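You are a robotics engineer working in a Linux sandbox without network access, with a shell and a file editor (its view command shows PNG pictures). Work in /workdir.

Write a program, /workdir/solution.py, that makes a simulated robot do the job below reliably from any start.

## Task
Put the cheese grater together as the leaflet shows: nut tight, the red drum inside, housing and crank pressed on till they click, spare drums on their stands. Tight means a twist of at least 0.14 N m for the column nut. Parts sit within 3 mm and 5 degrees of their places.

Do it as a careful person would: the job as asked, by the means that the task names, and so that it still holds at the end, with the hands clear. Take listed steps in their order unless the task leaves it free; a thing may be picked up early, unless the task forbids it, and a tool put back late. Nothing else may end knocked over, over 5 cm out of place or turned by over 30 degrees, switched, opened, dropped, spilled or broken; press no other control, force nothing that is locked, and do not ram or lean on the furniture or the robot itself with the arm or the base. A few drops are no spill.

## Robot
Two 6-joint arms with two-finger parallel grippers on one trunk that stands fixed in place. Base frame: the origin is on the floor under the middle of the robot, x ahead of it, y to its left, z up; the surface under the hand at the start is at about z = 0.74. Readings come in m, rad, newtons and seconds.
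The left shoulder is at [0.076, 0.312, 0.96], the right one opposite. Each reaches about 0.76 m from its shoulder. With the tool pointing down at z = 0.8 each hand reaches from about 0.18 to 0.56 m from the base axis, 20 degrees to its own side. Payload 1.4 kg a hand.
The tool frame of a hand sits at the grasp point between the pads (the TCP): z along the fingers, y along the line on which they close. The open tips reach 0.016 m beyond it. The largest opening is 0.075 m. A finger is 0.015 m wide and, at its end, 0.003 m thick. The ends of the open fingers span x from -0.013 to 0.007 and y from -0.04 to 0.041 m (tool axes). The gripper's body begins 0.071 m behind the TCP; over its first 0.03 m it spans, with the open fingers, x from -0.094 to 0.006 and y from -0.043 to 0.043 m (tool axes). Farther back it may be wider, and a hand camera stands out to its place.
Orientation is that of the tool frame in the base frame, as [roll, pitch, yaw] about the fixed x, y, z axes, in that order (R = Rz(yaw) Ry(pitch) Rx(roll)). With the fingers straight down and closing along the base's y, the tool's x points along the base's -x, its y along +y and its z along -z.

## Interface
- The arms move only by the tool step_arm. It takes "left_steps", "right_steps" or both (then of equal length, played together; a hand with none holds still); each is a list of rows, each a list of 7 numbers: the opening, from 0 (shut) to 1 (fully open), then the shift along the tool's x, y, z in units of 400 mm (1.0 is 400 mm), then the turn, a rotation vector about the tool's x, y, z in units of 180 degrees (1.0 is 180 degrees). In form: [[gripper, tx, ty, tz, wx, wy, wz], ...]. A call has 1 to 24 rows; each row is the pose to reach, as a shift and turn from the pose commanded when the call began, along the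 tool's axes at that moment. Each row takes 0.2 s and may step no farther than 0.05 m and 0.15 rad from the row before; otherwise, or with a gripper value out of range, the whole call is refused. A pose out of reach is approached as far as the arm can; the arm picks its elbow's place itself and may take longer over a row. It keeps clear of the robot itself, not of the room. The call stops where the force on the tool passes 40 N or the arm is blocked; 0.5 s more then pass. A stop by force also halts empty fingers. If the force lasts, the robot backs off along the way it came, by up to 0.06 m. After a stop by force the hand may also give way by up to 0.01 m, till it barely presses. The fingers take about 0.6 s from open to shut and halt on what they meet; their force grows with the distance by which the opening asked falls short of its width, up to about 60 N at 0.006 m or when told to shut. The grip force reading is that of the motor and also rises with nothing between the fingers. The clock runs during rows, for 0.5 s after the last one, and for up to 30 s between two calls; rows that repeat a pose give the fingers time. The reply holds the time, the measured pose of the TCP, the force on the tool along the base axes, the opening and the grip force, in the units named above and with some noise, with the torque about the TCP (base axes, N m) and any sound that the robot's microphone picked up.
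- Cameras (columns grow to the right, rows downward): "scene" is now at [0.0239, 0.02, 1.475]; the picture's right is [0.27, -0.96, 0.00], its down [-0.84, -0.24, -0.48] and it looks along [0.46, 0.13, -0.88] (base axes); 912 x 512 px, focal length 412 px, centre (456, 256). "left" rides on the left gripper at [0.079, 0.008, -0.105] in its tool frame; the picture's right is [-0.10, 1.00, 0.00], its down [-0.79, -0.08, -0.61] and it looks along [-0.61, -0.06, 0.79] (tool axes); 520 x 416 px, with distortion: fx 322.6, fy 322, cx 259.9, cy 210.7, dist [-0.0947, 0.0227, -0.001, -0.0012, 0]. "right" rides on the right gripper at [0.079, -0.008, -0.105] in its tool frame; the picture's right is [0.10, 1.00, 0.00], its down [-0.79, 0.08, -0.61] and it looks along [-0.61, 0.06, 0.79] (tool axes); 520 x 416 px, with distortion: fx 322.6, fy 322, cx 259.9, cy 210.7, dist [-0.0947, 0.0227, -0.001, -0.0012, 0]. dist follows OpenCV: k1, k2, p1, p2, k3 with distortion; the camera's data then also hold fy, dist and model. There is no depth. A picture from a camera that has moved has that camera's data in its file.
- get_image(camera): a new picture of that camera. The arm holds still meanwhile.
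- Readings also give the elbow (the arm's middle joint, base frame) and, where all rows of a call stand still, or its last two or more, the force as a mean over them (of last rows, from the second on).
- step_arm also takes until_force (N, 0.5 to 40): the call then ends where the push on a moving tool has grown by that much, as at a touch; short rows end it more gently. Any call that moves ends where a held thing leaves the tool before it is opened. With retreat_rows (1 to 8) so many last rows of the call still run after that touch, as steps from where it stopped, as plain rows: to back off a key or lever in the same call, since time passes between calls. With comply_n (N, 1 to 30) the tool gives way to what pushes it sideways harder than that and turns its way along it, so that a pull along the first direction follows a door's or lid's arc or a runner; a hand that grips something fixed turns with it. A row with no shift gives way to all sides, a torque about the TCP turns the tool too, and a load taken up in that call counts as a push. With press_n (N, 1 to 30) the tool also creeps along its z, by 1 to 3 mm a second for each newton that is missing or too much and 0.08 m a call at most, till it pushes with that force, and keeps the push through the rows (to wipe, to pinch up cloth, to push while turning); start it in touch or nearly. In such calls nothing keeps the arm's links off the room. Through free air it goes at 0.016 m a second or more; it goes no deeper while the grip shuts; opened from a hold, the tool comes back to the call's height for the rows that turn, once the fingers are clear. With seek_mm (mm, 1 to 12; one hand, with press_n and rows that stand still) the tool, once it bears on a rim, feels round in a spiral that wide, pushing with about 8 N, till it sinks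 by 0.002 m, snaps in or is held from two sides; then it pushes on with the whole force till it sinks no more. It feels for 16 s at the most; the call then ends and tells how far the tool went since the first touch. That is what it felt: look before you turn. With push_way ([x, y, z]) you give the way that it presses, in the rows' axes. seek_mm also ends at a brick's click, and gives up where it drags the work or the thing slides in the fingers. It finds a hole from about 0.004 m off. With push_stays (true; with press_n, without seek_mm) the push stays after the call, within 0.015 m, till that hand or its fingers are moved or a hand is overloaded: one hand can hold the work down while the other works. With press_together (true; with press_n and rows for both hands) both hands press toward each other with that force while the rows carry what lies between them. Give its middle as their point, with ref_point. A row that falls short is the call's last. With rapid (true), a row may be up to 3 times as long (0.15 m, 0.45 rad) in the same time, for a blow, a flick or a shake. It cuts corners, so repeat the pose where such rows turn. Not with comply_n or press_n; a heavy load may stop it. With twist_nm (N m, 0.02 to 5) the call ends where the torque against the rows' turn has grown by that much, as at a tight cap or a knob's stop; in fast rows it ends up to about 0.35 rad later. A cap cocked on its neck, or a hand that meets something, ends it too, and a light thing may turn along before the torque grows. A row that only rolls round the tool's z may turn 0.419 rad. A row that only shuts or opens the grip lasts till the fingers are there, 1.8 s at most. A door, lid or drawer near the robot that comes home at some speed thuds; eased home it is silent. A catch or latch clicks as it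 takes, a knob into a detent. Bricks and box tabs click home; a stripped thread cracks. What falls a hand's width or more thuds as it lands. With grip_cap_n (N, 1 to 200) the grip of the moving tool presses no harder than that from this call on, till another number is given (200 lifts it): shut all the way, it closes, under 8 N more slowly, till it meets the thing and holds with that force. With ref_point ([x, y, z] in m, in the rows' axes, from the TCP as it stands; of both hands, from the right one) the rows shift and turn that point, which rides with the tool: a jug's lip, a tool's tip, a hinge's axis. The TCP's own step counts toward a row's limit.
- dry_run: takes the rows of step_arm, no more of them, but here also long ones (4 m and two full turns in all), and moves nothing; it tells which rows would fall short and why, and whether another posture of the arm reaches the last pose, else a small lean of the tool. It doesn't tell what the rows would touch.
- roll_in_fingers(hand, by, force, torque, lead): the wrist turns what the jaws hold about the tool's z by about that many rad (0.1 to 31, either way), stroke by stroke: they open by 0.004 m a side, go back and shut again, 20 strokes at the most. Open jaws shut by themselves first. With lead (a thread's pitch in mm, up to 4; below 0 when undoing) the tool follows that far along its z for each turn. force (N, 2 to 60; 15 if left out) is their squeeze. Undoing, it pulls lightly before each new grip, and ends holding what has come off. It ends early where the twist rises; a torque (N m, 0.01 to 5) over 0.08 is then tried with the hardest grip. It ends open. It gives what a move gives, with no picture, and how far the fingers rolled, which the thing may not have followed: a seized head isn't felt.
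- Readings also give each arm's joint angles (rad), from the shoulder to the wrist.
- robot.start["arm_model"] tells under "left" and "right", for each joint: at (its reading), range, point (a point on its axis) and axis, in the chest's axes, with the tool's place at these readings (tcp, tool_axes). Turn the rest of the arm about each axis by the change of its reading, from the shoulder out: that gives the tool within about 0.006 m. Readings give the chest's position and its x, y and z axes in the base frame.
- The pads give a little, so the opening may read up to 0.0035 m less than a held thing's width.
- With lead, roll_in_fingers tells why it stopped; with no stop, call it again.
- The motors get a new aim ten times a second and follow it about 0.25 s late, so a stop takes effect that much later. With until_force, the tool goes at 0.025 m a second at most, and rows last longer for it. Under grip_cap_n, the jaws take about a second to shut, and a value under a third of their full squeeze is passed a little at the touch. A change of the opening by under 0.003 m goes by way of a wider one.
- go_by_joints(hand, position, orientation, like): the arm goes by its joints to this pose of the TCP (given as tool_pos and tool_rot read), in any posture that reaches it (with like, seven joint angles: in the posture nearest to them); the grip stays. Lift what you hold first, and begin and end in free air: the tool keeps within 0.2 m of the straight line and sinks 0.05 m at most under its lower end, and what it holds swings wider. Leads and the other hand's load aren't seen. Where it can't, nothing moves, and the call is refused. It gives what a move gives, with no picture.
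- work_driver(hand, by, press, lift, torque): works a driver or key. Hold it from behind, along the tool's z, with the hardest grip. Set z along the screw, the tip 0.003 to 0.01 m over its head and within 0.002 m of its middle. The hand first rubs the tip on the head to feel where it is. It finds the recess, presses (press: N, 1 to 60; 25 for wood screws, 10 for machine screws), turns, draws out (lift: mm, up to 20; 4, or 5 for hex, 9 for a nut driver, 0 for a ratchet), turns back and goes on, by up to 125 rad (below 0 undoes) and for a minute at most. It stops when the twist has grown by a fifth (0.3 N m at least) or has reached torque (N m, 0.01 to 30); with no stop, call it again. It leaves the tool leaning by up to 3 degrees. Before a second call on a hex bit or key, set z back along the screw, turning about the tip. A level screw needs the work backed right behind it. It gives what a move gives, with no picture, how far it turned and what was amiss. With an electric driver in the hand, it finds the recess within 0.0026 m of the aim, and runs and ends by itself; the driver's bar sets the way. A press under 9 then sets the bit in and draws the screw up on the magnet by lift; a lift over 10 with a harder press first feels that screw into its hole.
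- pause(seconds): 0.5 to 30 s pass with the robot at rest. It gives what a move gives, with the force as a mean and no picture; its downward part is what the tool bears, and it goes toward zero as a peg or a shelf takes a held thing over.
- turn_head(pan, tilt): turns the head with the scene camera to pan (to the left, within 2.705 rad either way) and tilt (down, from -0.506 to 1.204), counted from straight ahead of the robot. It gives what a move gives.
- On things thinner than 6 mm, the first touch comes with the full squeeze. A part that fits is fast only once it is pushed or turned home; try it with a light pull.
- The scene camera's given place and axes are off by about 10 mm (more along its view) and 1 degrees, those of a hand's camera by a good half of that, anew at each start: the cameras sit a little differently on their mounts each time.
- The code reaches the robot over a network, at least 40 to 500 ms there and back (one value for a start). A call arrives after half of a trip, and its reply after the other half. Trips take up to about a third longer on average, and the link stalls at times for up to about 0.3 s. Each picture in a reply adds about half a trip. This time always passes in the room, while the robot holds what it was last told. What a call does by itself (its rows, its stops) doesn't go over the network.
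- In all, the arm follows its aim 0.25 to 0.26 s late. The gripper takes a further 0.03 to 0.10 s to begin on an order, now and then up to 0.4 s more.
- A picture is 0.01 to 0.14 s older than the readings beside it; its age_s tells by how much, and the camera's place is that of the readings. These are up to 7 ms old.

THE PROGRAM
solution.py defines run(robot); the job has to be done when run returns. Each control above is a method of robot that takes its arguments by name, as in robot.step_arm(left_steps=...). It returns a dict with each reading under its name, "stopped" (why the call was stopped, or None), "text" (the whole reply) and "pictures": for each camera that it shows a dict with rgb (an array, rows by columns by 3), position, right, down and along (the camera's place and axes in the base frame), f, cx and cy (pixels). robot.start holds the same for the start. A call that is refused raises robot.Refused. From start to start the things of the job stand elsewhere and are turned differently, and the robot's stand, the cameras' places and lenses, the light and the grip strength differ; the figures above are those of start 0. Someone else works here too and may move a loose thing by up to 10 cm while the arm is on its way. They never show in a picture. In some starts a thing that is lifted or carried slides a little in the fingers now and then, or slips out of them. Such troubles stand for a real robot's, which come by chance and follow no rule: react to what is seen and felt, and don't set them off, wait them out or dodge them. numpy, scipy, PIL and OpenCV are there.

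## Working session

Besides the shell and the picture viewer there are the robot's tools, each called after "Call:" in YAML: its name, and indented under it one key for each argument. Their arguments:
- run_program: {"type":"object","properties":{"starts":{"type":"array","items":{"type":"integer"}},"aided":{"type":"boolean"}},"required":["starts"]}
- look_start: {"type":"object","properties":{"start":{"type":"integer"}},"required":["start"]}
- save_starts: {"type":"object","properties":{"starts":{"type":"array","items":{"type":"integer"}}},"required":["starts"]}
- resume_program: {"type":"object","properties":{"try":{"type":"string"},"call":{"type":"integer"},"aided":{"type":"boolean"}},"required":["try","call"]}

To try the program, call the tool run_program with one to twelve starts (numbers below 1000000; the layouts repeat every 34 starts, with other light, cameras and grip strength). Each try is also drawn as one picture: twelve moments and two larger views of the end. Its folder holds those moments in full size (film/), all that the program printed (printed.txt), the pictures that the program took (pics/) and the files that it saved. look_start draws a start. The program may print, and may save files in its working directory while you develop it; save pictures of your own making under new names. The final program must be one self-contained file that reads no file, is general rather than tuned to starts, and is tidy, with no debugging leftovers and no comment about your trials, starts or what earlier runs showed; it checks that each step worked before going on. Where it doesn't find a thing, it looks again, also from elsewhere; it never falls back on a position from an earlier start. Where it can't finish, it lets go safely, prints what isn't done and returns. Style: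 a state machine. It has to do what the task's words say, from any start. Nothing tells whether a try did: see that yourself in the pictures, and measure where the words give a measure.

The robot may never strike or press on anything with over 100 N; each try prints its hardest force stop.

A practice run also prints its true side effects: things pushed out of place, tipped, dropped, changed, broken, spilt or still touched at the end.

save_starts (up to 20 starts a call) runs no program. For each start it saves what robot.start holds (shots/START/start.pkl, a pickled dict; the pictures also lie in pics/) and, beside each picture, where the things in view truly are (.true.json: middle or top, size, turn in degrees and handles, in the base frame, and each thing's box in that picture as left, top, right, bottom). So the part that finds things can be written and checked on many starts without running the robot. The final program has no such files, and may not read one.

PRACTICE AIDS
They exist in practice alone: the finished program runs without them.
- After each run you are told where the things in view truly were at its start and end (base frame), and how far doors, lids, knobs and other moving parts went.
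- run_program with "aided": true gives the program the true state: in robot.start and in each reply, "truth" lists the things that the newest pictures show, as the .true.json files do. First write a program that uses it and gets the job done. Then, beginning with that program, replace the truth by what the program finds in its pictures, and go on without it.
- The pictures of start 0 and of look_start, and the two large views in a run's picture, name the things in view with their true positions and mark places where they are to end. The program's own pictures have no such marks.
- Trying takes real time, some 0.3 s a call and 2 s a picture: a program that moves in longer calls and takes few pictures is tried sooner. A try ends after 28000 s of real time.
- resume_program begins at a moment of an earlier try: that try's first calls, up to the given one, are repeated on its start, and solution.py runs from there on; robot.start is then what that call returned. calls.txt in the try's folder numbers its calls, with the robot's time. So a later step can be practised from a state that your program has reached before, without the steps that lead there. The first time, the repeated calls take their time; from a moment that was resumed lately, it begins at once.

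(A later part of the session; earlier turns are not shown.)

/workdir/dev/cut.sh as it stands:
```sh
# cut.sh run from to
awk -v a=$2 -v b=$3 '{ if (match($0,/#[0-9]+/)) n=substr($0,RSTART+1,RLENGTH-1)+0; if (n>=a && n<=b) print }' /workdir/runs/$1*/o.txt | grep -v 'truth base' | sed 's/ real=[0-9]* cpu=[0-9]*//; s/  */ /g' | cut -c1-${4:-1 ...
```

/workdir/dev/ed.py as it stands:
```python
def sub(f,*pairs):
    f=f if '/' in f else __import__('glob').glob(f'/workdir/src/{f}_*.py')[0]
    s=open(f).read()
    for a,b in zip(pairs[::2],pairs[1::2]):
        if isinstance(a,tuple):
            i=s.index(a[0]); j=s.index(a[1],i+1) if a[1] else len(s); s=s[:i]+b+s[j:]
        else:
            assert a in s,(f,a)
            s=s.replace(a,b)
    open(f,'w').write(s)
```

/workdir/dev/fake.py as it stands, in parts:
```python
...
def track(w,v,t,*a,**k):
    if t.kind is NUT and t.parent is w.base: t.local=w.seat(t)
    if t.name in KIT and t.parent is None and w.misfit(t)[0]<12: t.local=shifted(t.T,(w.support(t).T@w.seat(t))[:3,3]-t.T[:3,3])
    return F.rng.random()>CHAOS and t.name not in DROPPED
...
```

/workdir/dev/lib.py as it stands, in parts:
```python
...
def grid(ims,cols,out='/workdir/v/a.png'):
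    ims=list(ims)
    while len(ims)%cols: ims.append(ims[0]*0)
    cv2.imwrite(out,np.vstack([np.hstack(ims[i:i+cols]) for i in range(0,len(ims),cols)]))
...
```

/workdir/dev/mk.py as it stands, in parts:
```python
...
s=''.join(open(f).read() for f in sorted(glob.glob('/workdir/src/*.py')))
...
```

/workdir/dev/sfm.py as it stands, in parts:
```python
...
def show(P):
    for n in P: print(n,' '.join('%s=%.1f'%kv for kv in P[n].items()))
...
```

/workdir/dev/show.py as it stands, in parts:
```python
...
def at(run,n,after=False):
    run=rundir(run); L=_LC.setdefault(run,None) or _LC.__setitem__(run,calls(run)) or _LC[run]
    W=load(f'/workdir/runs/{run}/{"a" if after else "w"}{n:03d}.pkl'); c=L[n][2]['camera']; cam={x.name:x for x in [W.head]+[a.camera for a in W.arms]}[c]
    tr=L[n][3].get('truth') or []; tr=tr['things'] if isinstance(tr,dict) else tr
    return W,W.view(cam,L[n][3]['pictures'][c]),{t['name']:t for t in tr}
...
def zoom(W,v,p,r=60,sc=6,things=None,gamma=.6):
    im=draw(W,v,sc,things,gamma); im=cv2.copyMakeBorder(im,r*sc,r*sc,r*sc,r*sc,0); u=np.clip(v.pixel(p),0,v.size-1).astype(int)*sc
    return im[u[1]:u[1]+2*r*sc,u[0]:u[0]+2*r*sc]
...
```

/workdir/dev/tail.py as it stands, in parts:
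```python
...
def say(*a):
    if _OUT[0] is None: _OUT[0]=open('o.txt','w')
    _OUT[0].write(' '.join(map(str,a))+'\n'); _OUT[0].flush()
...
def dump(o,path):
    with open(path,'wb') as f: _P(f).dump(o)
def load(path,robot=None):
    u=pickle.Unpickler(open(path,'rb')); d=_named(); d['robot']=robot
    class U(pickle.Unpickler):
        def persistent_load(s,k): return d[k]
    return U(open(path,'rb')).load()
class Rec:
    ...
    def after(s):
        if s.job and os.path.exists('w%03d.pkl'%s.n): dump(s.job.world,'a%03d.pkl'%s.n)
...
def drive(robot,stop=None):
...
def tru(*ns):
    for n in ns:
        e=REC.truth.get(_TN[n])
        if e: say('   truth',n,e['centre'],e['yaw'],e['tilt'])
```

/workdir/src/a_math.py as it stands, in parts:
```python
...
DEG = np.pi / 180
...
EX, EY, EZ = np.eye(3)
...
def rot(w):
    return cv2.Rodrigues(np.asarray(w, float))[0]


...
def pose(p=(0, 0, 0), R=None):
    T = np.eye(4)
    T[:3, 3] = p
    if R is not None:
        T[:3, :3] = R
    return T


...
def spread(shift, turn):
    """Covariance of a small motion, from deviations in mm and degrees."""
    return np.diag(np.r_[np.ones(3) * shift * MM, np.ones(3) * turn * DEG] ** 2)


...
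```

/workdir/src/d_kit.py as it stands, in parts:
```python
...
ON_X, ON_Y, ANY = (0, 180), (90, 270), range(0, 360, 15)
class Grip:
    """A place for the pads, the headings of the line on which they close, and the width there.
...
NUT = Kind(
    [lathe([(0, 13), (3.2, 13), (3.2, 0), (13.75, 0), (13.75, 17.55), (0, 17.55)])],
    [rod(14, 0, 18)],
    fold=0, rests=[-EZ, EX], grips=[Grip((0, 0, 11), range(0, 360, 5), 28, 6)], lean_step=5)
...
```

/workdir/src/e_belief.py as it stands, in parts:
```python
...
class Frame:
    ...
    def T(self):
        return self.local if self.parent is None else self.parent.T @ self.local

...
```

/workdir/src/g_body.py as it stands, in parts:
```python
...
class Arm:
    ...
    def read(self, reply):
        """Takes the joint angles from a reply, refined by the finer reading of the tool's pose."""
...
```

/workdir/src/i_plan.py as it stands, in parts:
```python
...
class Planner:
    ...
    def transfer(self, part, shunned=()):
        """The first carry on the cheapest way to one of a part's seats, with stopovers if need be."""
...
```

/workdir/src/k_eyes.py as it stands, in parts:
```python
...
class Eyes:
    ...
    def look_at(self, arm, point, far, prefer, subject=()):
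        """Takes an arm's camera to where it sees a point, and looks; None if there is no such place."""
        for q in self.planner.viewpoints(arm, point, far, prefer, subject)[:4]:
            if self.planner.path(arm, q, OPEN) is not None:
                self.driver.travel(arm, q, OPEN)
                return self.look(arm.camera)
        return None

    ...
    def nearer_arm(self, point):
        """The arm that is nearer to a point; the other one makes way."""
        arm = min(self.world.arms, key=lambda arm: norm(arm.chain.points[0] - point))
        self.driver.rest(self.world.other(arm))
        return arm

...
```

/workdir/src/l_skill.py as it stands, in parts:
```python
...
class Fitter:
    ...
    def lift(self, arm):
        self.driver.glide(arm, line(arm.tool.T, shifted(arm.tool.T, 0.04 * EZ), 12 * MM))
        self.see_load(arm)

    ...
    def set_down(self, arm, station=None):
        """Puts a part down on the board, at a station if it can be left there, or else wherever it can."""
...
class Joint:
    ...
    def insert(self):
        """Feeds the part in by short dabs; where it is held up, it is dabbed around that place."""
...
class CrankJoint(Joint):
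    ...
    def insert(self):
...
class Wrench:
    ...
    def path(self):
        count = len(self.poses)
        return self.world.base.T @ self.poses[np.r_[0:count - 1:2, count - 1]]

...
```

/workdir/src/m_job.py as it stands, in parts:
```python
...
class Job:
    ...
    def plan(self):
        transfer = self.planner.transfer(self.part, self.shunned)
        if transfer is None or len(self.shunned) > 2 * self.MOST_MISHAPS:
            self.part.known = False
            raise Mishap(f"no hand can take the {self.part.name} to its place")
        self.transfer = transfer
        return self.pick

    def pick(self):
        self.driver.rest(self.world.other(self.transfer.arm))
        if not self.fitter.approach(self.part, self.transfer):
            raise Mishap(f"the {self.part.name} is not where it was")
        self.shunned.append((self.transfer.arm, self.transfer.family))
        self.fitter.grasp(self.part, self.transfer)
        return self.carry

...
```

View /workdir/v/a.png

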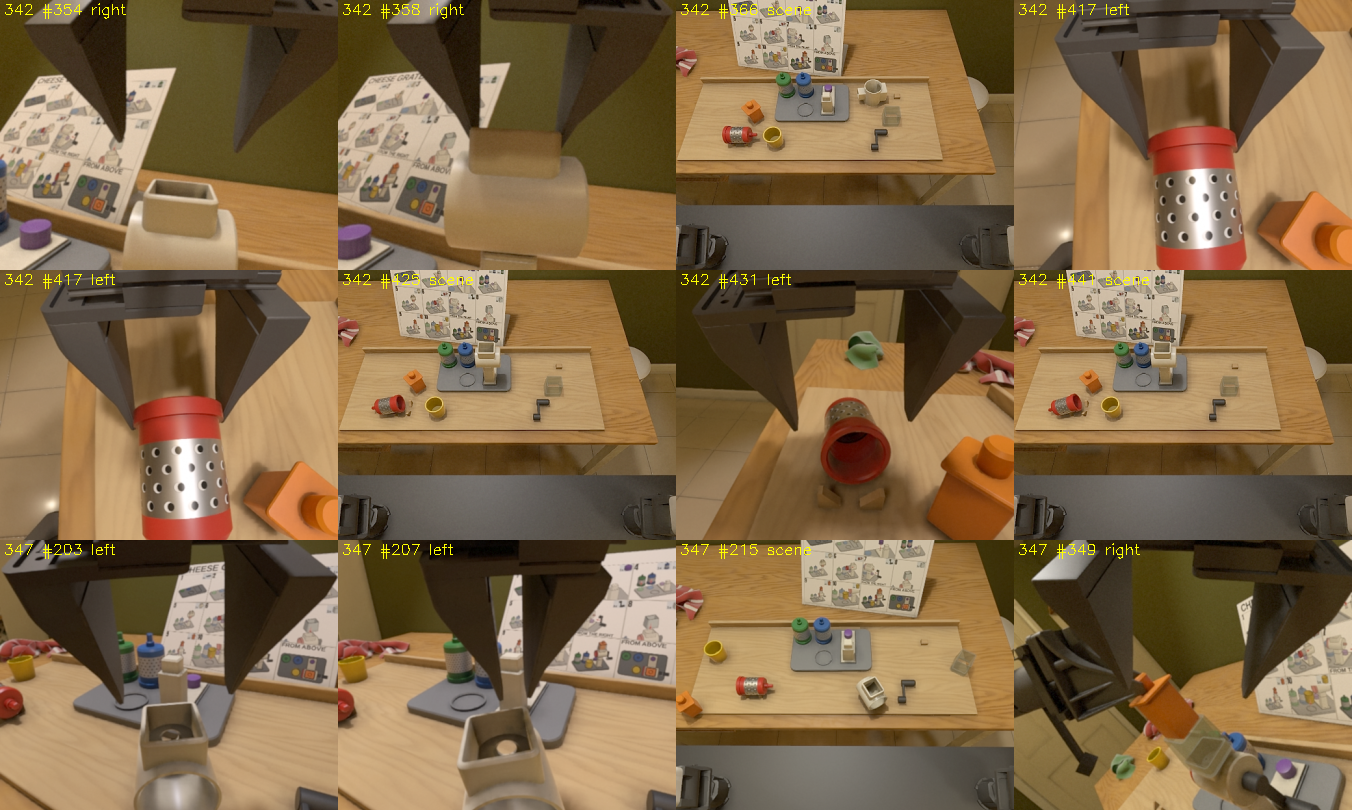

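```bash
cd /workdir && sed -n '/^class Step/,$p' src/d_kit.py; bash dev/cut.sh 041_start347 372 441 | grep -E "> to|misfit|truth" | awk '/> to/{printf "%s:%s ",$3,$6; next}{print}'; for r in runs/03[5-8]* runs/04[01]*; do awk -v r=$r '/fit pusher/{f=1} /verify pusher/{if(f)print r, n, h; f=0;n=0} f&&/> to/{n++; h=$6}' $r/o.txt; done | awk '$3>3 || $2>8' | tr '\n' ';'
```

```text
class Step:
    """One step of the leaflet. Places are in mm in the base's axes: x to the right, y away, z up.

    The part goes on its support along `way` and may touch it over the last `stroke` of that way.
    It is brought to `hover` before that, and the hand lets go of it `short` of its seat.
    A part that clicks has to be pressed over the last `catch`; over the last `slide` its own weight
    takes it home; into a shallow seat it is worked in circles of radius `rub`. Only some `hands` can fit it.
    """

    def __init__(self, kind, colour, support, seat, stroke, way=-EZ, turn=None, hover=12, short=0, catch=0, slide=0,
                 rub=0, hands=HANDS):
        self.kind, self.colour, self.support, self.hands = kind, colour, support, hands
        self.seat, self.way = pose(np.array(seat) * MM, turn), way
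        self.stroke, self.hover, self.short = stroke * MM, hover * MM, short * MM
        self.catch, self.slide, self.rub = catch * MM, slide * MM, rub * MM


KIT = {
    "column": Step(COLUMN, PALE, "base", (55, 6, 14), 18),
    "nut": Step(NUT, PURPLE, "base", (55, 47, 20.3), 12, short=6.3),
    "green drum": Step(DRUM, GREEN, "base", (-96, 44.5, 15.3), 10),
    "blue drum": Step(DRUM, BLUE, "base", (-26, 44.5, 15.3), 10),
    "housing": Step(HOUSING, PALE, "column", (57.6, -35.2, 80.6), 20, catch=5),
    "red drum": Step(DRUM, RED, "housing", (11.6, -35.2, 131.3), 66, EX, ALONG_X, hover=34, short=7, hands=["left"]),
    "crank": Step(CRANK, DARK, "housing", (95.8, -35.2, 131.3), 15, -EX, ALONG_X, catch=4, hands=["right"]),
    "chute": Step(CHUTE, CLEAR, "housing", (55, -35.2, 166.8), 10),
    "pusher": Step(PUSHER, ORANGE, "housing", (55, -35.2, 162), 60, slide=20),
    "cup": Step(CUP, YELLOW, "base", (-24, -35, 14.8), 4, slide=4, rub=2),
}
30:36.2 24:34.0 40:38.1 24:34.1 40:38.9 24:33.9 40:38.3 24:35.3 40:37.5 24:39.7 40:41.6 24:39.0 40:40.8 24:37.1 40:39.1 24:35.4 40:40.1 24:36.9 40:38.5 24:34.3 40:37.7 24:34.5 40:38.9 24:34.8 40:37.4 24:33.7 40:40.2 24:34.3 40:36.2 24:33.1 40:37.5 24:32.5 40:37.2 24:28.8 17:26.6 33:30.4 17:23.8 12:20.3 28:23.9 12:21.1 28:25.7 12:21.0 28:26.8 12:13.8 2:10.8  misfit 2.0 mm 1.5 deg in base [ 54.3 -32.9 161.7]
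 truth pusher [0.467, 0.009, 0.955] 90.0 0
runs/035_start104 24 12.0;runs/035_start67 6 10.8;runs/035_start69 6 11.9;runs/035_start77 6 12.8;runs/035_start86 6 11.1;runs/036_start200 17 1.9;runs/036_start202 5 11.8;runs/036_start206 6 12.1;runs/037_start210 7 4.9;runs/037_start215 54 11.9;runs/037_start216 8 11.0;runs/038_start219 6 13.0;runs/038_start221 6 11.5;runs/038_start222 6 10.7;runs/040_start339 5 13.1;runs/041_start347 64 10.8;runs/041_start349 11 0.9;
```

```bash
cd /workdir && sed -n '/^class Kind/,/^class Step/p' src/d_kit.py | head -125; bash dev/cut.sh 041_start342 52 100 | cut -c1-130 | grep -E "> to|nut" | head -32
```

```text
class Kind:
    """A shape: its mesh, its solids, its symmetry about z and the ways it can lie.

    fold is 0 for a round shape. A rest is the direction, in the shape's axes, that points down.
    The wider the spacing of its edge points, the less exact a mesh is taken to be.
    """

    def __init__(self, surfaces, solids, fold=1, rests=(), grips=(), spacing=1.5, unpainted=(0, 0), lean_step=10):
        self.mesh, self.roughness = Mesh(surfaces, spacing * MM), max(1.0, spacing / 1.5)
        pts, normals = self.mesh.skin(700)
        painted = (pts[:, 2] <= unpainted[0] * MM) | (pts[:, 2] >= unpainted[1] * MM)
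        self.paint = pts[painted][:260], normals[painted][:260]
        self.solids, self.fold, self.grips, self.lean_step = solids, fold, grips, lean_step
        self.hull = np.vstack([solid.samples() for solid in solids])
        self.rests = [frame_z(-unit(down)).T for down in rests]

    def ways_to_lie(self, step=20):
        """Every rest, turned about the vertical in steps as far as that makes a difference."""
        for R in self.rests:
            sweep = {0: 1, 1: 360, 2: 180}[self.fold] if abs(R[2, 2]) > 0.99 else 360
            yield from (rot(EZ * yaw * DEG) @ R for yaw in range(0, sweep, step))

    def laid(self, R, xy, floor):
        """The pose, turned by R, that has its middle over xy and its lowest point on the floor."""
        return pose([*(xy[:2] - (R @ self.mesh.middle)[:2]), floor - (self.mesh.vertices @ R[2]).min()], R)


def stand_at(x):
    return lathe([(22.3, 14), (22, 14), (22, 20.4), (18.9, 23.5), (0, 23.5)], (x, 44.3, 0))


BOARD = Kind(
    [block(430, 165, 1, 0, 12), block(430, 5.8, 1, 12, 35.3, (0, 159, 0))],
    [Solid(430, 165, 0, 0, 12), Solid(430, 6, 0, 0, 38, (0, 159, 0))],
    rests=[-EZ], spacing=3.5)
BASE = Kind(
    [loft([(130, 80, 20, 2), (130, 80, 20, 12.2), (128.2, 78.2, 18.2, 14), (0, 0, 0, 14)]),
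     stand_at(-96), stand_at(-26),
     lathe([(25, 14), (29, 14), (29, 17.3), (27, 17.3), (25, 14)], (-24, -35, 0)),
     loft([(22.4, 61.4, 1, 14), (26, 65, 3, 14), (26, 65, 3, 18), (24, 63, 1, 18), (22.4, 61.4, 1, 14)], (55, 6, 0)),
     lathe([(2.9, 14), (2.9, 32), (0, 32)], (55, 47, 0), sides=12)],
    [Solid(130, 80, 20, 0, 14), rod(22, 0, 24, (-96, 44.3, 0)), rod(22, 0, 24, (-26, 44.3, 0)),
     rod(29, 0, 18, (-24, -35, 0)), Solid(26, 65, 3, 0, 18, (55, 6, 0)), rod(3, 0, 32, (55, 47, 0))],
    rests=[-EZ])
COLUMN = Kind(
    [block(22, 61.1, 0.3, 0, 5.6), lathe([(3.7, 5.6), (3.4, 5.6), (3.4, 0)], (0, 41, 0), sides=16),
     loft([(17.3, 15.3, 4, 5.6), (17, 15, 4, 5.6), (17, 15, 4, 65.3), (12.5, 10.5, 2, 65.3), (12.5, 10.5, 2, 83.2),
           (10.5, 8.5, 1, 85.2), (0, 0, 0, 85.2)], (0, -41.3, 0))],
    [Solid(22, 61, 0, 0, 6), Solid(17, 15, 4, 0, 66, (0, -41, 0)), Solid(12.5, 10.5, 2, 0, 86, (0, -41, 0))],
    rests=[-EZ, (1, 0, 0.083), (-1, 0, 0.083), (0, -1, 0.083), (0, 0.652, 0.758)],
    grips=[Grip((0, -41, 52), ON_X, 34, 14), Grip((0, -41, 52), ON_Y, 30, 14)])
NUT = Kind(
    [lathe([(0, 13), (3.2, 13), (3.2, 0), (13.75, 0), (13.75, 17.55), (0, 17.55)])],
    [rod(14, 0, 18)],
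    fold=0, rests=[-EZ, EX], grips=[Grip((0, 0, 11), range(0, 360, 5), 28, 6)], lean_step=5)
DRUM = Kind(
    [lathe([(0, 70.5), (23, 70.5), (23, 0), (29.1, 0), (29.1, 8.7), (26, 8.7), (26, 21.5), (26, 60), (26, 70.5),
            (23.5, 74.6), (0, 74.6)]),
     lathe([(8.2, 74.6), (7.9, 74.6), (7.9, 82.9), (5.4, 82.9), (5.4, 97.6), (0, 97.6)], sides=16)],
    [rod(29, 0, 9), rod(26, 0, 75), rod(8, 0, 99)],
    fold=0, rests=[-EZ, (1, 0, 0.05)], unpainted=(20, 62),
    grips=[Grip((0, 0, 56), ANY, 52, 12), Grip((0, 0, 4), ANY, 58, 6, 0.5)])
SHAFT = Kind(
    [lathe([(5.77, 83.5), (5.77, 97.6), (0, 97.6)], R=rot(EZ * np.pi / 6), sides=6)], [rod(6, 83, 99)], spacing=0.5)
HOUSING = Kind(
    [lathe([(28.2, -36.9), (30.5, -36.9), (30.5, 36.9), (8, 36.9), (8, 34), (28.2, 34), (28.2, -36.9)],
           (0, 0, 50.7), ALONG_X),
     loft([(25.1, 22.2, 4.5, 71), (25.1, 22.2, 4.5, 96), (21.8, 18.9, 2, 96), (21.8, 18.9, 2, 73)], (-2.6, 0, 0)),
     loft([(14, 12.5, 2, 20), (14, 12.5, 2, 0), (17, 15.4, 3, 0), (17, 15.4, 3, 24.7)], (-2.6, 0, 0))],
    [rod(30.5, -37, 37, (0, 0, 51), ALONG_X), Solid(25, 22, 4, 51, 98, (-2.5, 0, 0)),
     Solid(17, 15, 3, 0, 51, (-2.5, 0, 0))],
    rests=[-EZ, EZ, EX, -EX, (0, 0.956, -0.292), (0, -0.956, -0.292), (0, 0.983, 0.182), (0, -0.983, 0.182)],
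    grips=[Grip((-2.5, 0, 87), ON_Y, 44, 11), Grip((-2.5, 0, 94), ON_X, 50, 7, 0.3),
           Grip((-2.5, 0, 51), ON_Y, 61, 12, 0.4), Grip((-27, 0, 51), ANY, 61, 8, 0.6, ALONG_X.T, firm=False)])
CRANK = Kind(
    [lathe([(0, 0), (11, 0), (11, 21), (0, 21)], sides=24), block(27.5, 6.5, 1, 15.5, 21, (27.5, 0, 0)),
     lathe([(0, 14.5), (11, 14.5), (11, 52.6), (7.5, 56), (0, 56)], (55, 0, 0), sides=24)],
    [rod(11, 0, 21), Solid(27.5, 6.5, 0, 15, 21, (27.5, 0, 0)), rod(11, 14.5, 56, (55, 0, 0))],
    rests=[-EY, EY],
    grips=[Grip((25, 0, 18.2), ON_X, 5.5, 5, axes=ALONG_X), Grip((55, 0, 38), ANY, 22, 7, firm=False)])
CHUTE = Kind(
    [loft([(25.4, 22.3, 4, 0), (28.7, 25.9, 7.8, 0), (28.7, 25.9, 7.8, 10)]),
     loft([(28.7, 25.9, 7.8, 10), (25.2, 22.2, 4.5, 54.1), (21.7, 18.7, 1.3, 54.1), (21.7, 18.7, 1.3, 11),
           (25.4, 22.3, 4, 11), (25.4, 22.3, 4, 0), (26, 23, 4, 0)])],
    [Solid(29, 26, 7, 0, 14), Solid(27, 24, 5, 0, 55)],
    fold=2, rests=[-EZ, EZ, (1, 0, 0.075), (0, 1, 0.075)],
    grips=[Grip((0, 0, 38), ON_X, 55, 12), Grip((0, 0, 38), ON_Y, 49, 12)])
PUSHER = Kind(
    [loft([(0, 0, 0, 0), (20, 17.9, 1.5, 0), (20, 17.9, 1.5, 60.3)]), block(25, 22.4, 3.5, 60.3, 63.1),
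     lathe([(11.4, 63.1), (11.1, 63.1), (11.1, 80.1), (8.9, 82.3), (0, 82.3)], sides=24)],
    [Solid(20, 18, 1, 0, 61), Solid(25.5, 22.5, 3, 60, 64), rod(11, 0, 83)],
    fold=2, rests=[-EZ, (1, 0, -0.083), (0, 1, -0.075)],
    grips=[Grip((0, 0, 76), ANY, 22, 7), Grip((0, 0, 40), ON_X, 40, 10, 0.3), Grip((0, 0, 40), ON_Y, 36, 10, 0.3)])
CUP = Kind(
    [lathe([(0, 0), (23.9, 0), (28.5, 51.3), (24.8, 51.3), (20.2, 4.7), (0, 4.7)])],
    [rod(25.5, 0, 52), rod(27, 17, 52), rod(28.5, 35, 52)],
    fold=0, rests=[-EZ, EZ, (1, 0, -0.088)], grips=[Grip((0, 0, 45), ANY, 57, 11)])
LEAN = rot(-EX * 30 * DEG)
LEAFLET = Kind([block(210, 1, 0.5, 0, 305, R=LEAN)], [Solid(220, 50, 0, 0, 315, (0, 45, -26), LEAN)],
               rests=[-EZ], spacing=6)

# A colour is log(red / green) and log(green / blue) beside the board's, and their deviations.
PALE, CLEAR, DARK, GREY = "pale", "clear", "dark", (-0.21, -0.39, 0.09, 0.13)
PURPLE, GREEN, BLUE = (0.17, -0.78, 0.18, 0.35), (-0.62, 0.3, 0.25, 0.35), (-0.58, -0.85, 0.3, 0.4)
RED, ORANGE, YELLOW = (0.98, 0.1, 0.35, 0.28), (0.5, 0.65, 0.15, 0.35), (0.12, 1.3, 0.12, 0.55)


class Step:
== #53 t=150 real=349 mem=188,cpu=66 carry nut
 nut True q0.66 n79 s7 d[-0.6 0.9 3. -0.6 -0.2 0.4] err [2.1 3. 0.5] tilt 1.1/0
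 nut True q0.88 n77 s5 d[-0.1 0. -0.5 1.5 -0.2 0. ] err [ 2.1 0.7 -0.9] tilt 0.9/1
== #57 t=157 real=366 mem=188,cpu=69 fit nut
 nut True q0.81 n77 s0 d[ 0. 0. 0.3 0.2 -0.1 0.1] err [ 1.3 0.7 -0.7] tilt 0.1/0
 > to 2 #60 h 9.7 [ 2.6 -1.5 9.7] [-0.4 -0.8 -0.1] F [-2.5, 0.1, 2.3] w 0.0269
 > to 2 #62 h 9.2 [ 2.3 -1.3 9.2] [-0.3 -0.8 -0. ] F [-2.5, 0.4, 2.5] w 0.0269
 nut True q0.84 n77 s1 d[ 0.1 0. -0.1 0.2 -0. 0.1] err [ 1.2 1.1 -0.7] tilt 0.1/1
 nut True q0.72 n28 s3 d[ 0.7 1. 0.5 -0.1 0. 0.1] err [ 0.6 1.8 -0.5] tilt 0.2/1
 > to 2 #69 h 9.4 [ 1.4 -0.6 9.4] [-0.1 -0.6 -0.2] F [-1.2, 0.3, 3.1] w 0.0269
 > to 2 #73 h 9.0 [ 1.2 -1.1 9. ] [-0.1 -0.3 0. ] F [0.2, -1.2, 4.1] w 0.0269
 nut True q0.84 n78 s0 d[ 0. 0. 0.1 0.2 0. -0. ] err [ 0.3 1.8 -0.5] tilt 0.0/1
 > to 2 #76 h 8.8 [ 0.7 -1. 8.8] [-0.1 -0.6 -0.2] F [0.9, -1.5, 1.9] w 0.0269
 > to 2 #80 h 10.7 [ 4.5 -1.1 10.7] [-0.3 -0.9 -0.1] F [0.8, 0.2, 3.9] w 0.0269
 nut True q0.86 n78 s0 d[-0. -0.1 -0.2 0.1 -0. -0. ] err [ 0.3 1.2 -0.6] tilt 0.5/1
 > to 2 #85 h 11.2 [ 2.4 -2.4 11.2] [-0.2 -0.6 -0.1] F [0.2, 0.1, 3.3] w 0.0269
 > to 2 #88 h 10.8 [ 2.5 -0.2 10.8] [-0.5 -1. -0. ] F [-0.1, 0.7, 3.4] w 0.0269
 nut True q0.83 n78 s0 d[ 0.1 0.1 0.2 -0.1 0. 0.1] err [-0.1 1.4 0. ] tilt 0.0/1
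 nut False q0.68 n34 s8 d[-0.3 -0.2 -0. 0. 0.1 -0.2] err [ 0.1 2.2 -0.3] tilt 0.1/1
 > to 2 #95 h 10.9 [ 4.1 -2.4 10.9] [-0.2 -0.5 -0.1] F [1.2, -0.4, 4.5] w 0.0269
 > to 2 #97 h 11.2 [ 1.2 -3.1 11.2] [-0.5 -0.8 0.1] F [-1.6, 0.7, 3.6] w 0.0269
 nut True q0.83 n77 s1 d[ 0. 0. 0.4 -0.2 0. 0.1] err [ 1.3 3.2 -0.6] tilt 0.4/1
```

```bash
cd /workdir && grep -n '"pusher": Step' src/d_kit.py && grep -n "SLIP" src/h_world.py | head -3 && tail -1 solution.py && ls runs | tail -2; bash dev/cut.sh 041_start342 97 135 | cut -c1-130 | grep -E "> to|nut|twist|height" | head -20
```

```text
161:    "pusher": Step(PUSHER, ORANGE, "housing", (55, -35.2, 162), 60, slide=20),
10:SLIP = spread(np.array([1, 0.1, 1]), np.array([0.25, 1.2, 0.3]))
221:        part.loosen(0.25 * SLIP, hand)
229:        if tried(pose(), 0 * SLIP)[0] < max(FAIR, tried(pose(), 64 * SLIP)[0] - 0.075):
def run(robot): drive(robot,lambda j,s:j.mishaps>=5)
041_start348
041_start349
 > to 2 #97 h 11.2 [ 1.2 -3.1 11.2] [-0.5 -0.8 0.1] F [-1.6, 0.7, 3.6] w 0.0269
 nut True q0.83 n77 s1 d[ 0. 0. 0.4 -0.2 0. 0.1] err [ 1.3 3.2 -0.6] tilt 0.4/1
 > to 2 #101 h 10.4 [ 2.2 0.5 10.4] [-0.2 -0.4 -0.1] F [1.4, -0.8, 3.5] w 0.0269
 > to 2 #105 h 10.8 [ 1.4 -2.3 10.8] [-0.2 -0.4 0.1] F [-3.1, 1.3, 3.6] w 0.0269
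 nut True q0.80 n76 s0 d[-0. 0. 0.2 -0.1 -0. 0.1] err [ 1.2 2.4 -0.4] tilt 0.2/1
 > to 2 #108 h 4.6 [-0.1 -0.2 4.6] [-0.2 -0.4 -0.1] F [-1.4, 0.4, 1.2] w 0.0269
== #110 t=229 real=504 mem=188,cpu=76 tighten nut
 nut True q0.85 n103 s3 d[ 0.4 2.9 -1.1 0.1 -0. -0.1] err [0.4 2. 0.2] tilt 0.1/0
 height 6.2 True
 truth nut [0.599, 0.057, 0.787] 155.0 0
 twist 0.07
 twist 0.11
 twist 0.12
 twist 0.04
 twist 0.03
 twist 0.06
 twist 0.04
 twist 0.10
 height 3.0 None
 truth nut [0.599, 0.059, 0.787] -64.0 0
```

```bash
cd /workdir && sed -i 's/(55, -35.2, 162), 60, slide=20)/(55, -35.2, 162), 60, slide=42)/' src/d_kit.py && cat dev/e6.py; cat dev/mk.py; grep -n "inspect nut" runs/041_start34[1358]/o.txt
```

```text
def run(robot):
    j=drive(robot,lambda j,s:True); J=j.joint; a=J.arm; d=j.driver
    J.prop=Prop(j.fitter,j.world.other(a)); J.prop.bring(); J.prop.push(1.5)
    d.settle(a,J.hand_at(.019),step=.005); j.fitter.see_load(a)
    J.advance(.012); J.push(np.array([1,2,2.])); J.push(np.array([3,4,4.]))
    def look(): j.eyes.look(a.camera); tru('crank','red drum','housing')
    look(); J.push(np.array([5,6,7.])); look(); J.push(np.array([5,3,3.]))
    g=J.goal; r0=0
    for r in (10,20,30,0,-10,-20,-30):
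        P=[]; h=J.offset()[0]
        if h<.006: break
        for x in np.linspace(r0,r,5)[1:]: J.goal=g@pose(R=rot(EZ*x*DEG)); P.append(J.hand_at(h))
        d.glide(a,P,3*J.way); st(J,'roll %d'%r); r0=r
    look()
    for f in (6,9,12,15,18):
        J.push(np.array([f-2,f-1,f]))
        if d.latched(): break
    look(); REC.after()
"""mk.py [experiment file] [run dir, call]"""
import glob,sys,os
s=''.join(open(f).read() for f in sorted(glob.glob('/workdir/src/*.py')))
a=sys.argv[1:]
if a:
    s+='\nVERBOSE=%s\nRESUME=%r\n'%(os.environ.get('V','0'),(a[1],int(a[2])) if len(a)>1 else None)+open('/workdir/dev/tail.py').read()
    s+=open(a[0]).read() if a[0]!='-' else 'def run(robot): drive(robot)\n'
compile(s,'s','exec'); open('/workdir/solution.py','w').write(s)
runs/041_start341/o.txt:53:== #42 t=111 real=305 mem=188,cpu=61 inspect nut
runs/041_start343/o.txt:53:== #42 t=118 real=319 mem=186,cpu=63 inspect nut
runs/041_start345/o.txt:53:== #46 t=130 real=327 mem=180,cpu=64 inspect nut
runs/041_start348/o.txt:54:== #44 t=121 real=296 mem=191,cpu=62 inspect nut
```

```bash
cd /workdir && cat > dev/e7.py <<'E'
def run(robot):
    j=drive(robot,lambda j,s:s.__name__=='plan'); W=j.world; nut=W.parts['nut']
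    FL=pose(2*NUT.mesh.middle,rot(EX*np.pi))
    nut.local=nut.local@FL
    def looks(tag):
        for dip in (.78,.55,.95):
            v=j.eyes.look_at(j.eyes.nearer_arm(nut.middle),nut.middle,.166,lambda s:8*np.abs(s[:,2]+dip),[nut])
            W.track(v,nut,[spread(3,3),spread(8,8)],pose(nut.middle)); say(tag,REC.n); tru('nut')
    try:
        for k in range(4):
            j.shunned=[]; j.plan(); t=j.transfer; say('   plan',t.arm.hand,'tilt %.0f'%(np.arccos(-(nut.T@t.grasp)[2,2])/DEG),'seat',t.target.seat,'to tilt %.0f'%(np.arccos(t.target.T[2,2])/DEG))
            j.pick(); j.fitter.lift(t.arm); j.fitter.set_down(t.arm,None if t.target.seat else t.target); looks('LOOK%d'%k)
            if t.target.seat: break
        j.shunned=[]; dump((j,'inspect'),'s%03d.pkl'%REC.n); say('saved',REC.n)
    except Exception: say(traceback.format_exc())
    REC.after()
E
python3 dev/mk.py dev/e7.py 041_start343 42
```

```text
(no output)
```

Call:
resume_program:
  try: "041_start343"
  call: 42
  aided: true

```text
start 343: the program ran to its end; ended at 126 s after 2 calls; force stops 0; side effects: none; picture: runs/042_start343/film.png
truly, at the start (base frame, m): grater column middle [0.285, -0.411, 0.795], turned -93.0 degrees; coarse drum middle [0.307, 0.232, 0.784], turned 25.0 degrees; fine drum middle [0.298, 0.379, 0.802], turned -46.0 degrees; medium drum middle [0.489, 0.251, 0.802], turned 16.0 degrees; feed chute middle [0.454, -0.257, 0.779], turned 64.0 degrees; food pusher middle [0.262, 0.079, 0.793], turned -164.0 degrees; catch cup middle [0.446, 0.432, 0.778], turned -72.0 degrees; column nut middle [0.303, -0.006, 0.761], turned 135.0 degrees; grater housing middle [0.438, -0.376, 0.801], turned -4.0 degrees; grater crank middle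 [0.299, -0.216, 0.763], turned 0.0 degrees; green napkin middle [0.35, 0.683, 0.76], its own corners [[0.371, 0.668, 0.74], [0.333, 0.562, 0.741], [0.396, 0.643, 0.751], [0.332, 0.827, 0.741]], 18% lying open; red striped towel middle [0.605, 0.632, 0.759], its own corners [[0.58, 0.719, 0.753], [0.514, 0.599, 0.741], [0.592, 0.523, 0.742], [0.778, 0.671, 0.742]], 31% lying open
truly, at the end (base frame, m): grater column middle [0.458, -0.043, 0.809], turned -90.0 degrees; coarse drum middle [0.307, 0.232, 0.784], turned 1.0 degrees; fine drum middle [0.298, 0.379, 0.802], turned -46.0 degrees; medium drum middle [0.489, 0.251, 0.802], turned 16.0 degrees; food pusher middle [0.262, 0.079, 0.793], turned -164.0 degrees; catch cup middle [0.446, 0.432, 0.778], turned -72.0 degrees; column nut middle [0.303, -0.006, 0.761], turned 135.0 degrees; grater crank middle [0.299, -0.216, 0.763], turned 0.0 degrees; grater board middle [0.397, 0.012, 0.759], turned -90.0 degrees; grater base middle [0.452, 0.012, 0.768], turned -90.0 degrees; green napkin middle [0.35, 0.683, 0.76], its own corners [[0.371, 0.668, 0.74], [0.333, 0.562, 0.741], [0.396, 0.643, 0.751], [0.332, 0.827, 0.741]], 18% lying open; grater leaflet middle [0.687, 0.044, 0.873], turned -87.0 degrees
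```

```bash
cd /workdir && r=$(ls runs | tail -1); echo $r; grep -v " pic " runs/$r/o.txt | cut -c1-150 | tail -45
```

```text
042_start343
== #42 t=121 real=0 mem=95,cpu=3 inspect nut
     nut True q0.90 n102 s0 d[ 0.   0.  -0.  -0.1  0.1 -0.1] err [-1.2  2.1  0.3] tilt 1.5/0
     find nut True 1.28 err [-1.2  2.1  0.3] tilt 1.5/0
== #44 t=126 real=5 mem=135,cpu=4 plan nut
Traceback (most recent call last):
  File "solution.py", line 2773, in run
    j.shunned=[]; j.plan(); t=j.transfer; say('   plan',t.arm.hand,'tilt %.0f'%(np.arccos(-(nut.T@t.grasp)[2,2])/DEG),'seat',t.target.seat,'to tilt %.
                  ~~~~~~^^
  File "solution.py", line 2524, in plan
    raise Mishap(f"no hand can take the {self.part.name} to its place")
<run_path>.Mishap: no hand can take the nut to its place
```

```bash
cd /workdir && cat > /tmp/e.py <<'E'
import sys; sys.path.insert(0,'/workdir/dev')
from ed import sub
sub('d','''    fold=0, rests=[-EZ, EX], grips=[Grip((0, 0, 11), range(0, 360, 5), 28, 6)], lean_step=5)''','''    fold=0, rests=[-EZ, EX], lean_step=5,
    grips=[Grip((0, 0, 11), range(0, 360, 5), 28, 6), Grip((0, 0, 6.5), ANY, 28, 6, 0.5, firm=False)])''')
E
python3 /tmp/e.py; cat > /tmp/t.py <<'E'
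import sys; sys.argv=['x']
exec(open('/workdir/dev/show.py').read())
for r,n in (('041_start343',44),('041_start342',47),('041_start349',58),('041_start344',46)):
    n=[int(l.split()[1][1:]) for l in open(f'/workdir/runs/{r}/o.txt') if 'plan nut' in l][0]
    j,_=load(f'/workdir/runs/{r}/s{n:03d}.pkl'); nut=j.world.parts['nut']; nut.local=nut.local@pose(2*NUT.mesh.middle,rot(EX*np.pi))
    for k in range(5):
        t0=time.time(); t=j.planner.transfer(nut)
        if t is None: print(r,'none'); break
        print(r,t.arm.hand,'tilt %.0f'%(np.arccos(-(nut.T@t.grasp)[2,2])/DEG),'seat',t.target.seat,'to tilt %.0f'%(np.arccos(t.target.T[2,2])/DEG),'%.1f %.0fs'%(t.cost,time.time()-t0))
        if t.target.seat: break
        nut.local=t.target.T
E
python3 /tmp/t.py; python3 dev/mk.py dev/e7.py 041_start343 42
```

```text
041_start343 right tilt 45 seat False to tilt 90 8.4 24s
041_start343 right tilt 35 seat True to tilt 0 2.1 1s
041_start342 right tilt 44 seat False to tilt 90 8.2 27s
041_start342 right tilt 40 seat True to tilt 0 2.1 0s
041_start349 right tilt 47 seat False to tilt 90 8.3 30s
041_start349 right tilt 35 seat True to tilt 0 1.9 0s
041_start344 right tilt 43 seat False to tilt 90 8.5 19s
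041_start344 right tilt 35 seat True to tilt 0 2.2 1s
```

Call:
resume_program:
  try: "041_start343"
  call: 42
  aided: true

```text
start 343: the program ran to its end; ended at 218 s after 40 calls; force stops 0; side effects: none; picture: runs/043_start343/film.png
truly, at the start (base frame, m): grater column middle [0.285, -0.411, 0.795], turned -93.0 degrees; coarse drum middle [0.307, 0.232, 0.784], turned 25.0 degrees; fine drum middle [0.298, 0.379, 0.802], turned -46.0 degrees; medium drum middle [0.489, 0.251, 0.802], turned 16.0 degrees; feed chute middle [0.454, -0.257, 0.779], turned 64.0 degrees; food pusher middle [0.262, 0.079, 0.793], turned -164.0 degrees; catch cup middle [0.446, 0.432, 0.778], turned -72.0 degrees; column nut middle [0.303, -0.006, 0.761], turned 135.0 degrees; grater housing middle [0.438, -0.376, 0.801], turned -4.0 degrees; grater crank middle [0.299, -0.216, 0.763], turned 0.0 degrees; green napkin middle [0.35, 0.683, 0.76], its own corners [[0.371, 0.668, 0.74], [0.333, 0.562, 0.741], [0.396, 0.643, 0.751], [0.332, 0.827, 0.741]], 18% lying open; red striped towel middle [0.605, 0.632, 0.759], its own corners [[0.58, 0.719, 0.753], [0.514, 0.599, 0.741], [0.592, 0.523, 0.742], [0.778, 0.671, 0.742]], 31% lying open
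truly, at the end (base frame, m): grater column middle [0.458, -0.043, 0.809], turned -90.0 degrees; coarse drum middle [0.307, 0.232, 0.784], turned 1.0 degrees; fine drum middle [0.298, 0.379, 0.802], turned -46.0 degrees; medium drum middle [0.489, 0.251, 0.802], turned 16.0 degrees; feed chute middle [0.454, -0.257, 0.779], turned 64.0 degrees; food pusher middle [0.262, 0.079, 0.793], turned -164.0 degrees; catch cup middle [0.446, 0.432, 0.778], turned -72.0 degrees; column nut middle [0.354, -0.395, 0.761], turned 20.0 degrees; grater housing middle [0.438, -0.376, 0.801], turned -4.0 degrees; grater crank middle [0.299, -0.216, 0.763], turned 0.0 degrees; green napkin middle [0.35, 0.683, 0.76], its own corners [[0.371, 0.668, 0.74], [0.333, 0.562, 0.741], [0.396, 0.643, 0.751], [0.332, 0.827, 0.741]], 18% lying open
```

```bash
cd /workdir && r=$(ls runs | tail -1); echo $r; grep -v " pic " runs/$r/o.txt | cut -c1-150 | tail -45
```

```text
043_start343
== #42 t=121 real=0 mem=96,cpu=3 inspect nut
     nut True q0.90 n102 s0 d[ 0.   0.  -0.  -0.2 -0.   0.2] err [-1.2  2.1  0.3] tilt 2.2/0
     find nut True 1.29 err [-1.2  2.1  0.3] tilt 2.2/0
== #44 t=125 real=4 mem=135,cpu=4 plan nut
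   plan right tilt 47 seat False to tilt 90
     nut True q0.79 n104 s3 d[ 0.5 -0.2  0.4  1.8 -0.3  0.2] err [-1.1  2.9  0.4] tilt 179.2/0
     nut True q0.79 n93 s1 d[ 0.1  0.1  0.4  0.2  0.4 -0.7] err [-0.6  2.1  0.6] tilt 179.5/1
     nut True q0.89 n58 s5 d[-0.4 -1.4  6.1  4.8  0.2  0.1] err [-2.4  4.9 -4.5] tilt 85.0/91
     nut True q0.90 n78 s1 d[ 1.   2.3 -0.4 -0.5 -0.5  0.1] err [-0.4  2.7 -0.6] tilt 90.3/90
LOOK0 59
   truth nut [0.353, -0.395, 0.766] 0.0 90
     nut True q0.88 n86 s3 d[ 0.3  1.   0.  -0.1  0.4  0.2] err [-0.7  2.6  0. ] tilt 90.2/90
LOOK0 61
   truth nut [0.353, -0.395, 0.766] 0.0 90
     nut True q0.89 n66 s15 d[-0.8  1.4  1.  -0.9  0.4  0.3] err [-1.2  2.6  0.1] tilt 90.8/90
LOOK0 63
   truth nut [0.353, -0.395, 0.766] 0.0 90
   plan right tilt 36 seat True to tilt 0
     nut True q0.92 n61 s3 d[ 0.5 -1.5  0.3  1.1  0.1  0.1] err [-1.2  1.6 -0.4] tilt 91.7/90
     nut True q0.89 n60 s2 d[-0.   0.4  0.1 -1.1 -0.  -0.2] err [-1.9  2.9  0.3] tilt 91.2/89
     nut True q0.87 n61 s2 d[-0.1  0.   0.1 -0.8 -0.1 -0. ] err [-0.2  3.2  1.1] tilt 0.7/179
     nut True q0.93 n85 s1 d[ 0.6 -1.3 -0.5 -0.4  0.5  0.7] err [-1.3  3.8  0.4] tilt 1.2/180
LOOK1 78
   truth nut [0.354, -0.395, 0.761] 20.0 180
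     board False q0.68 n238 s46 d[-1.2  0.7 -0.5 -0.2  0.1 -0.1] 
     nut True q0.91 n101 s10 d[-1.4 -0.1  0.3 -0.5  0.5 -0.1] err [-1.1  3.7 -0.3] tilt 1.7/180
LOOK1 80
   truth nut [0.354, -0.395, 0.761] 20.0 180
     nut True q0.86 n87 s7 d[-0.9  1.3 -0.5 -0.2 -0.3 -0. ] err [-1.8  3.3  0.3] tilt 1.4/180
LOOK1 82
   truth nut [0.354, -0.395, 0.761] 20.0 180
saved 82
```

```bash
cd /workdir && cat > /tmp/t.py <<'E'
import sys; sys.argv=['x']
exec(open('/workdir/dev/show.py').read())
ims=[]
for n in (44,59,61,63,65,78,80,82):
    W,v,tr=at('043',n,True); ims.append(zoom(W,v,W.parts['nut'].middle,42,4,[W.leaflet]))
grid(ims,4)
E
python3 /tmp/t.py
```

```text
Traceback (most recent call last):
  File "/tmp/t.py", line 5, in <module>
    W,v,tr=at('043',n,True); ims.append(zoom(W,v,W.parts['nut'].middle,42,4,[W.leaflet]))
           ~~^^^^^^^^^^^^^^
  File "<string>", line 26, in at
  File "<string>", line 22, in load
FileNotFoundError: [Errno 2] No such file or directory: '/workdir/runs/043_start343/a065.pkl'
```

View /workdir/v/a.png

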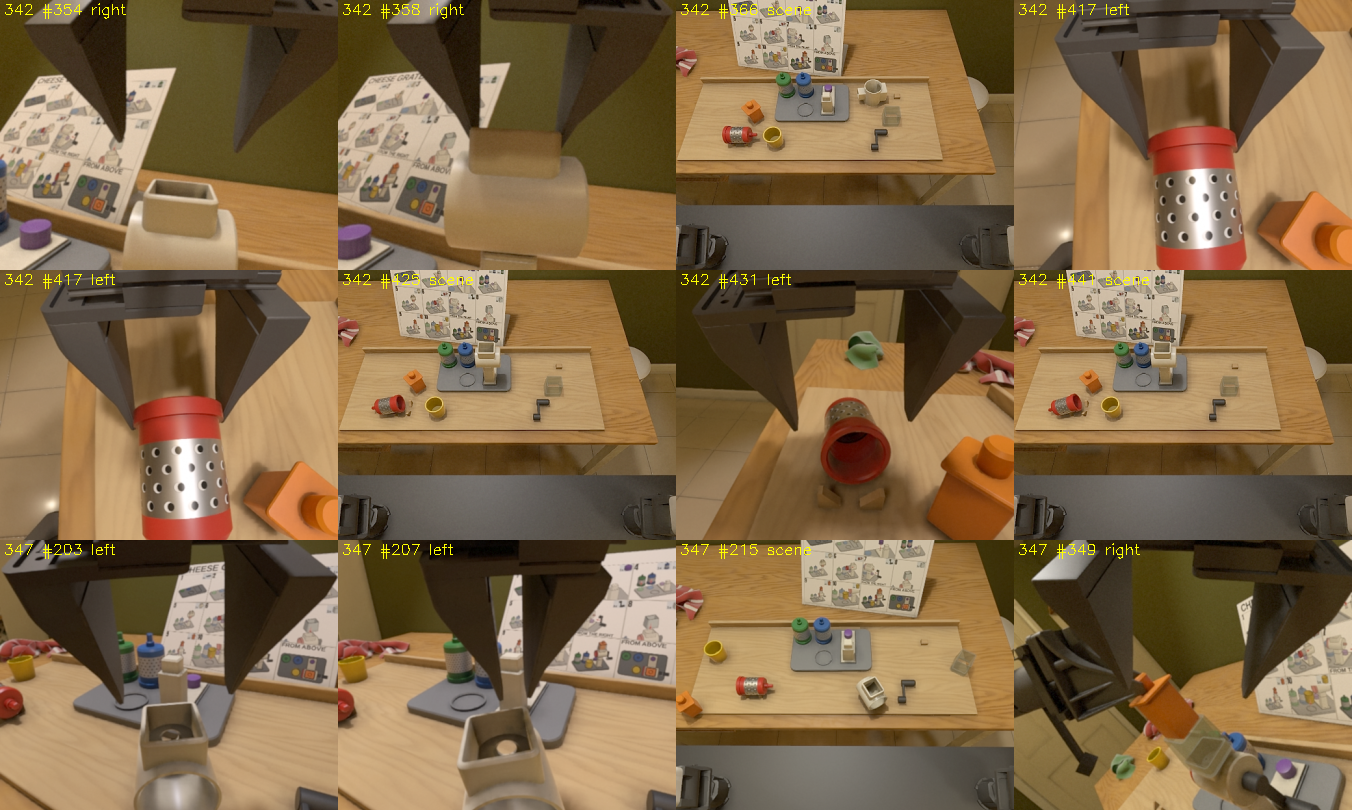

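```bash
cd /workdir && sed -i 's/(44,59,61,63,65,78,80,82)/(44,59,61,63,78,80,82,82)/' /tmp/t.py && python3 /tmp/t.py
```

```text
(no output)
```

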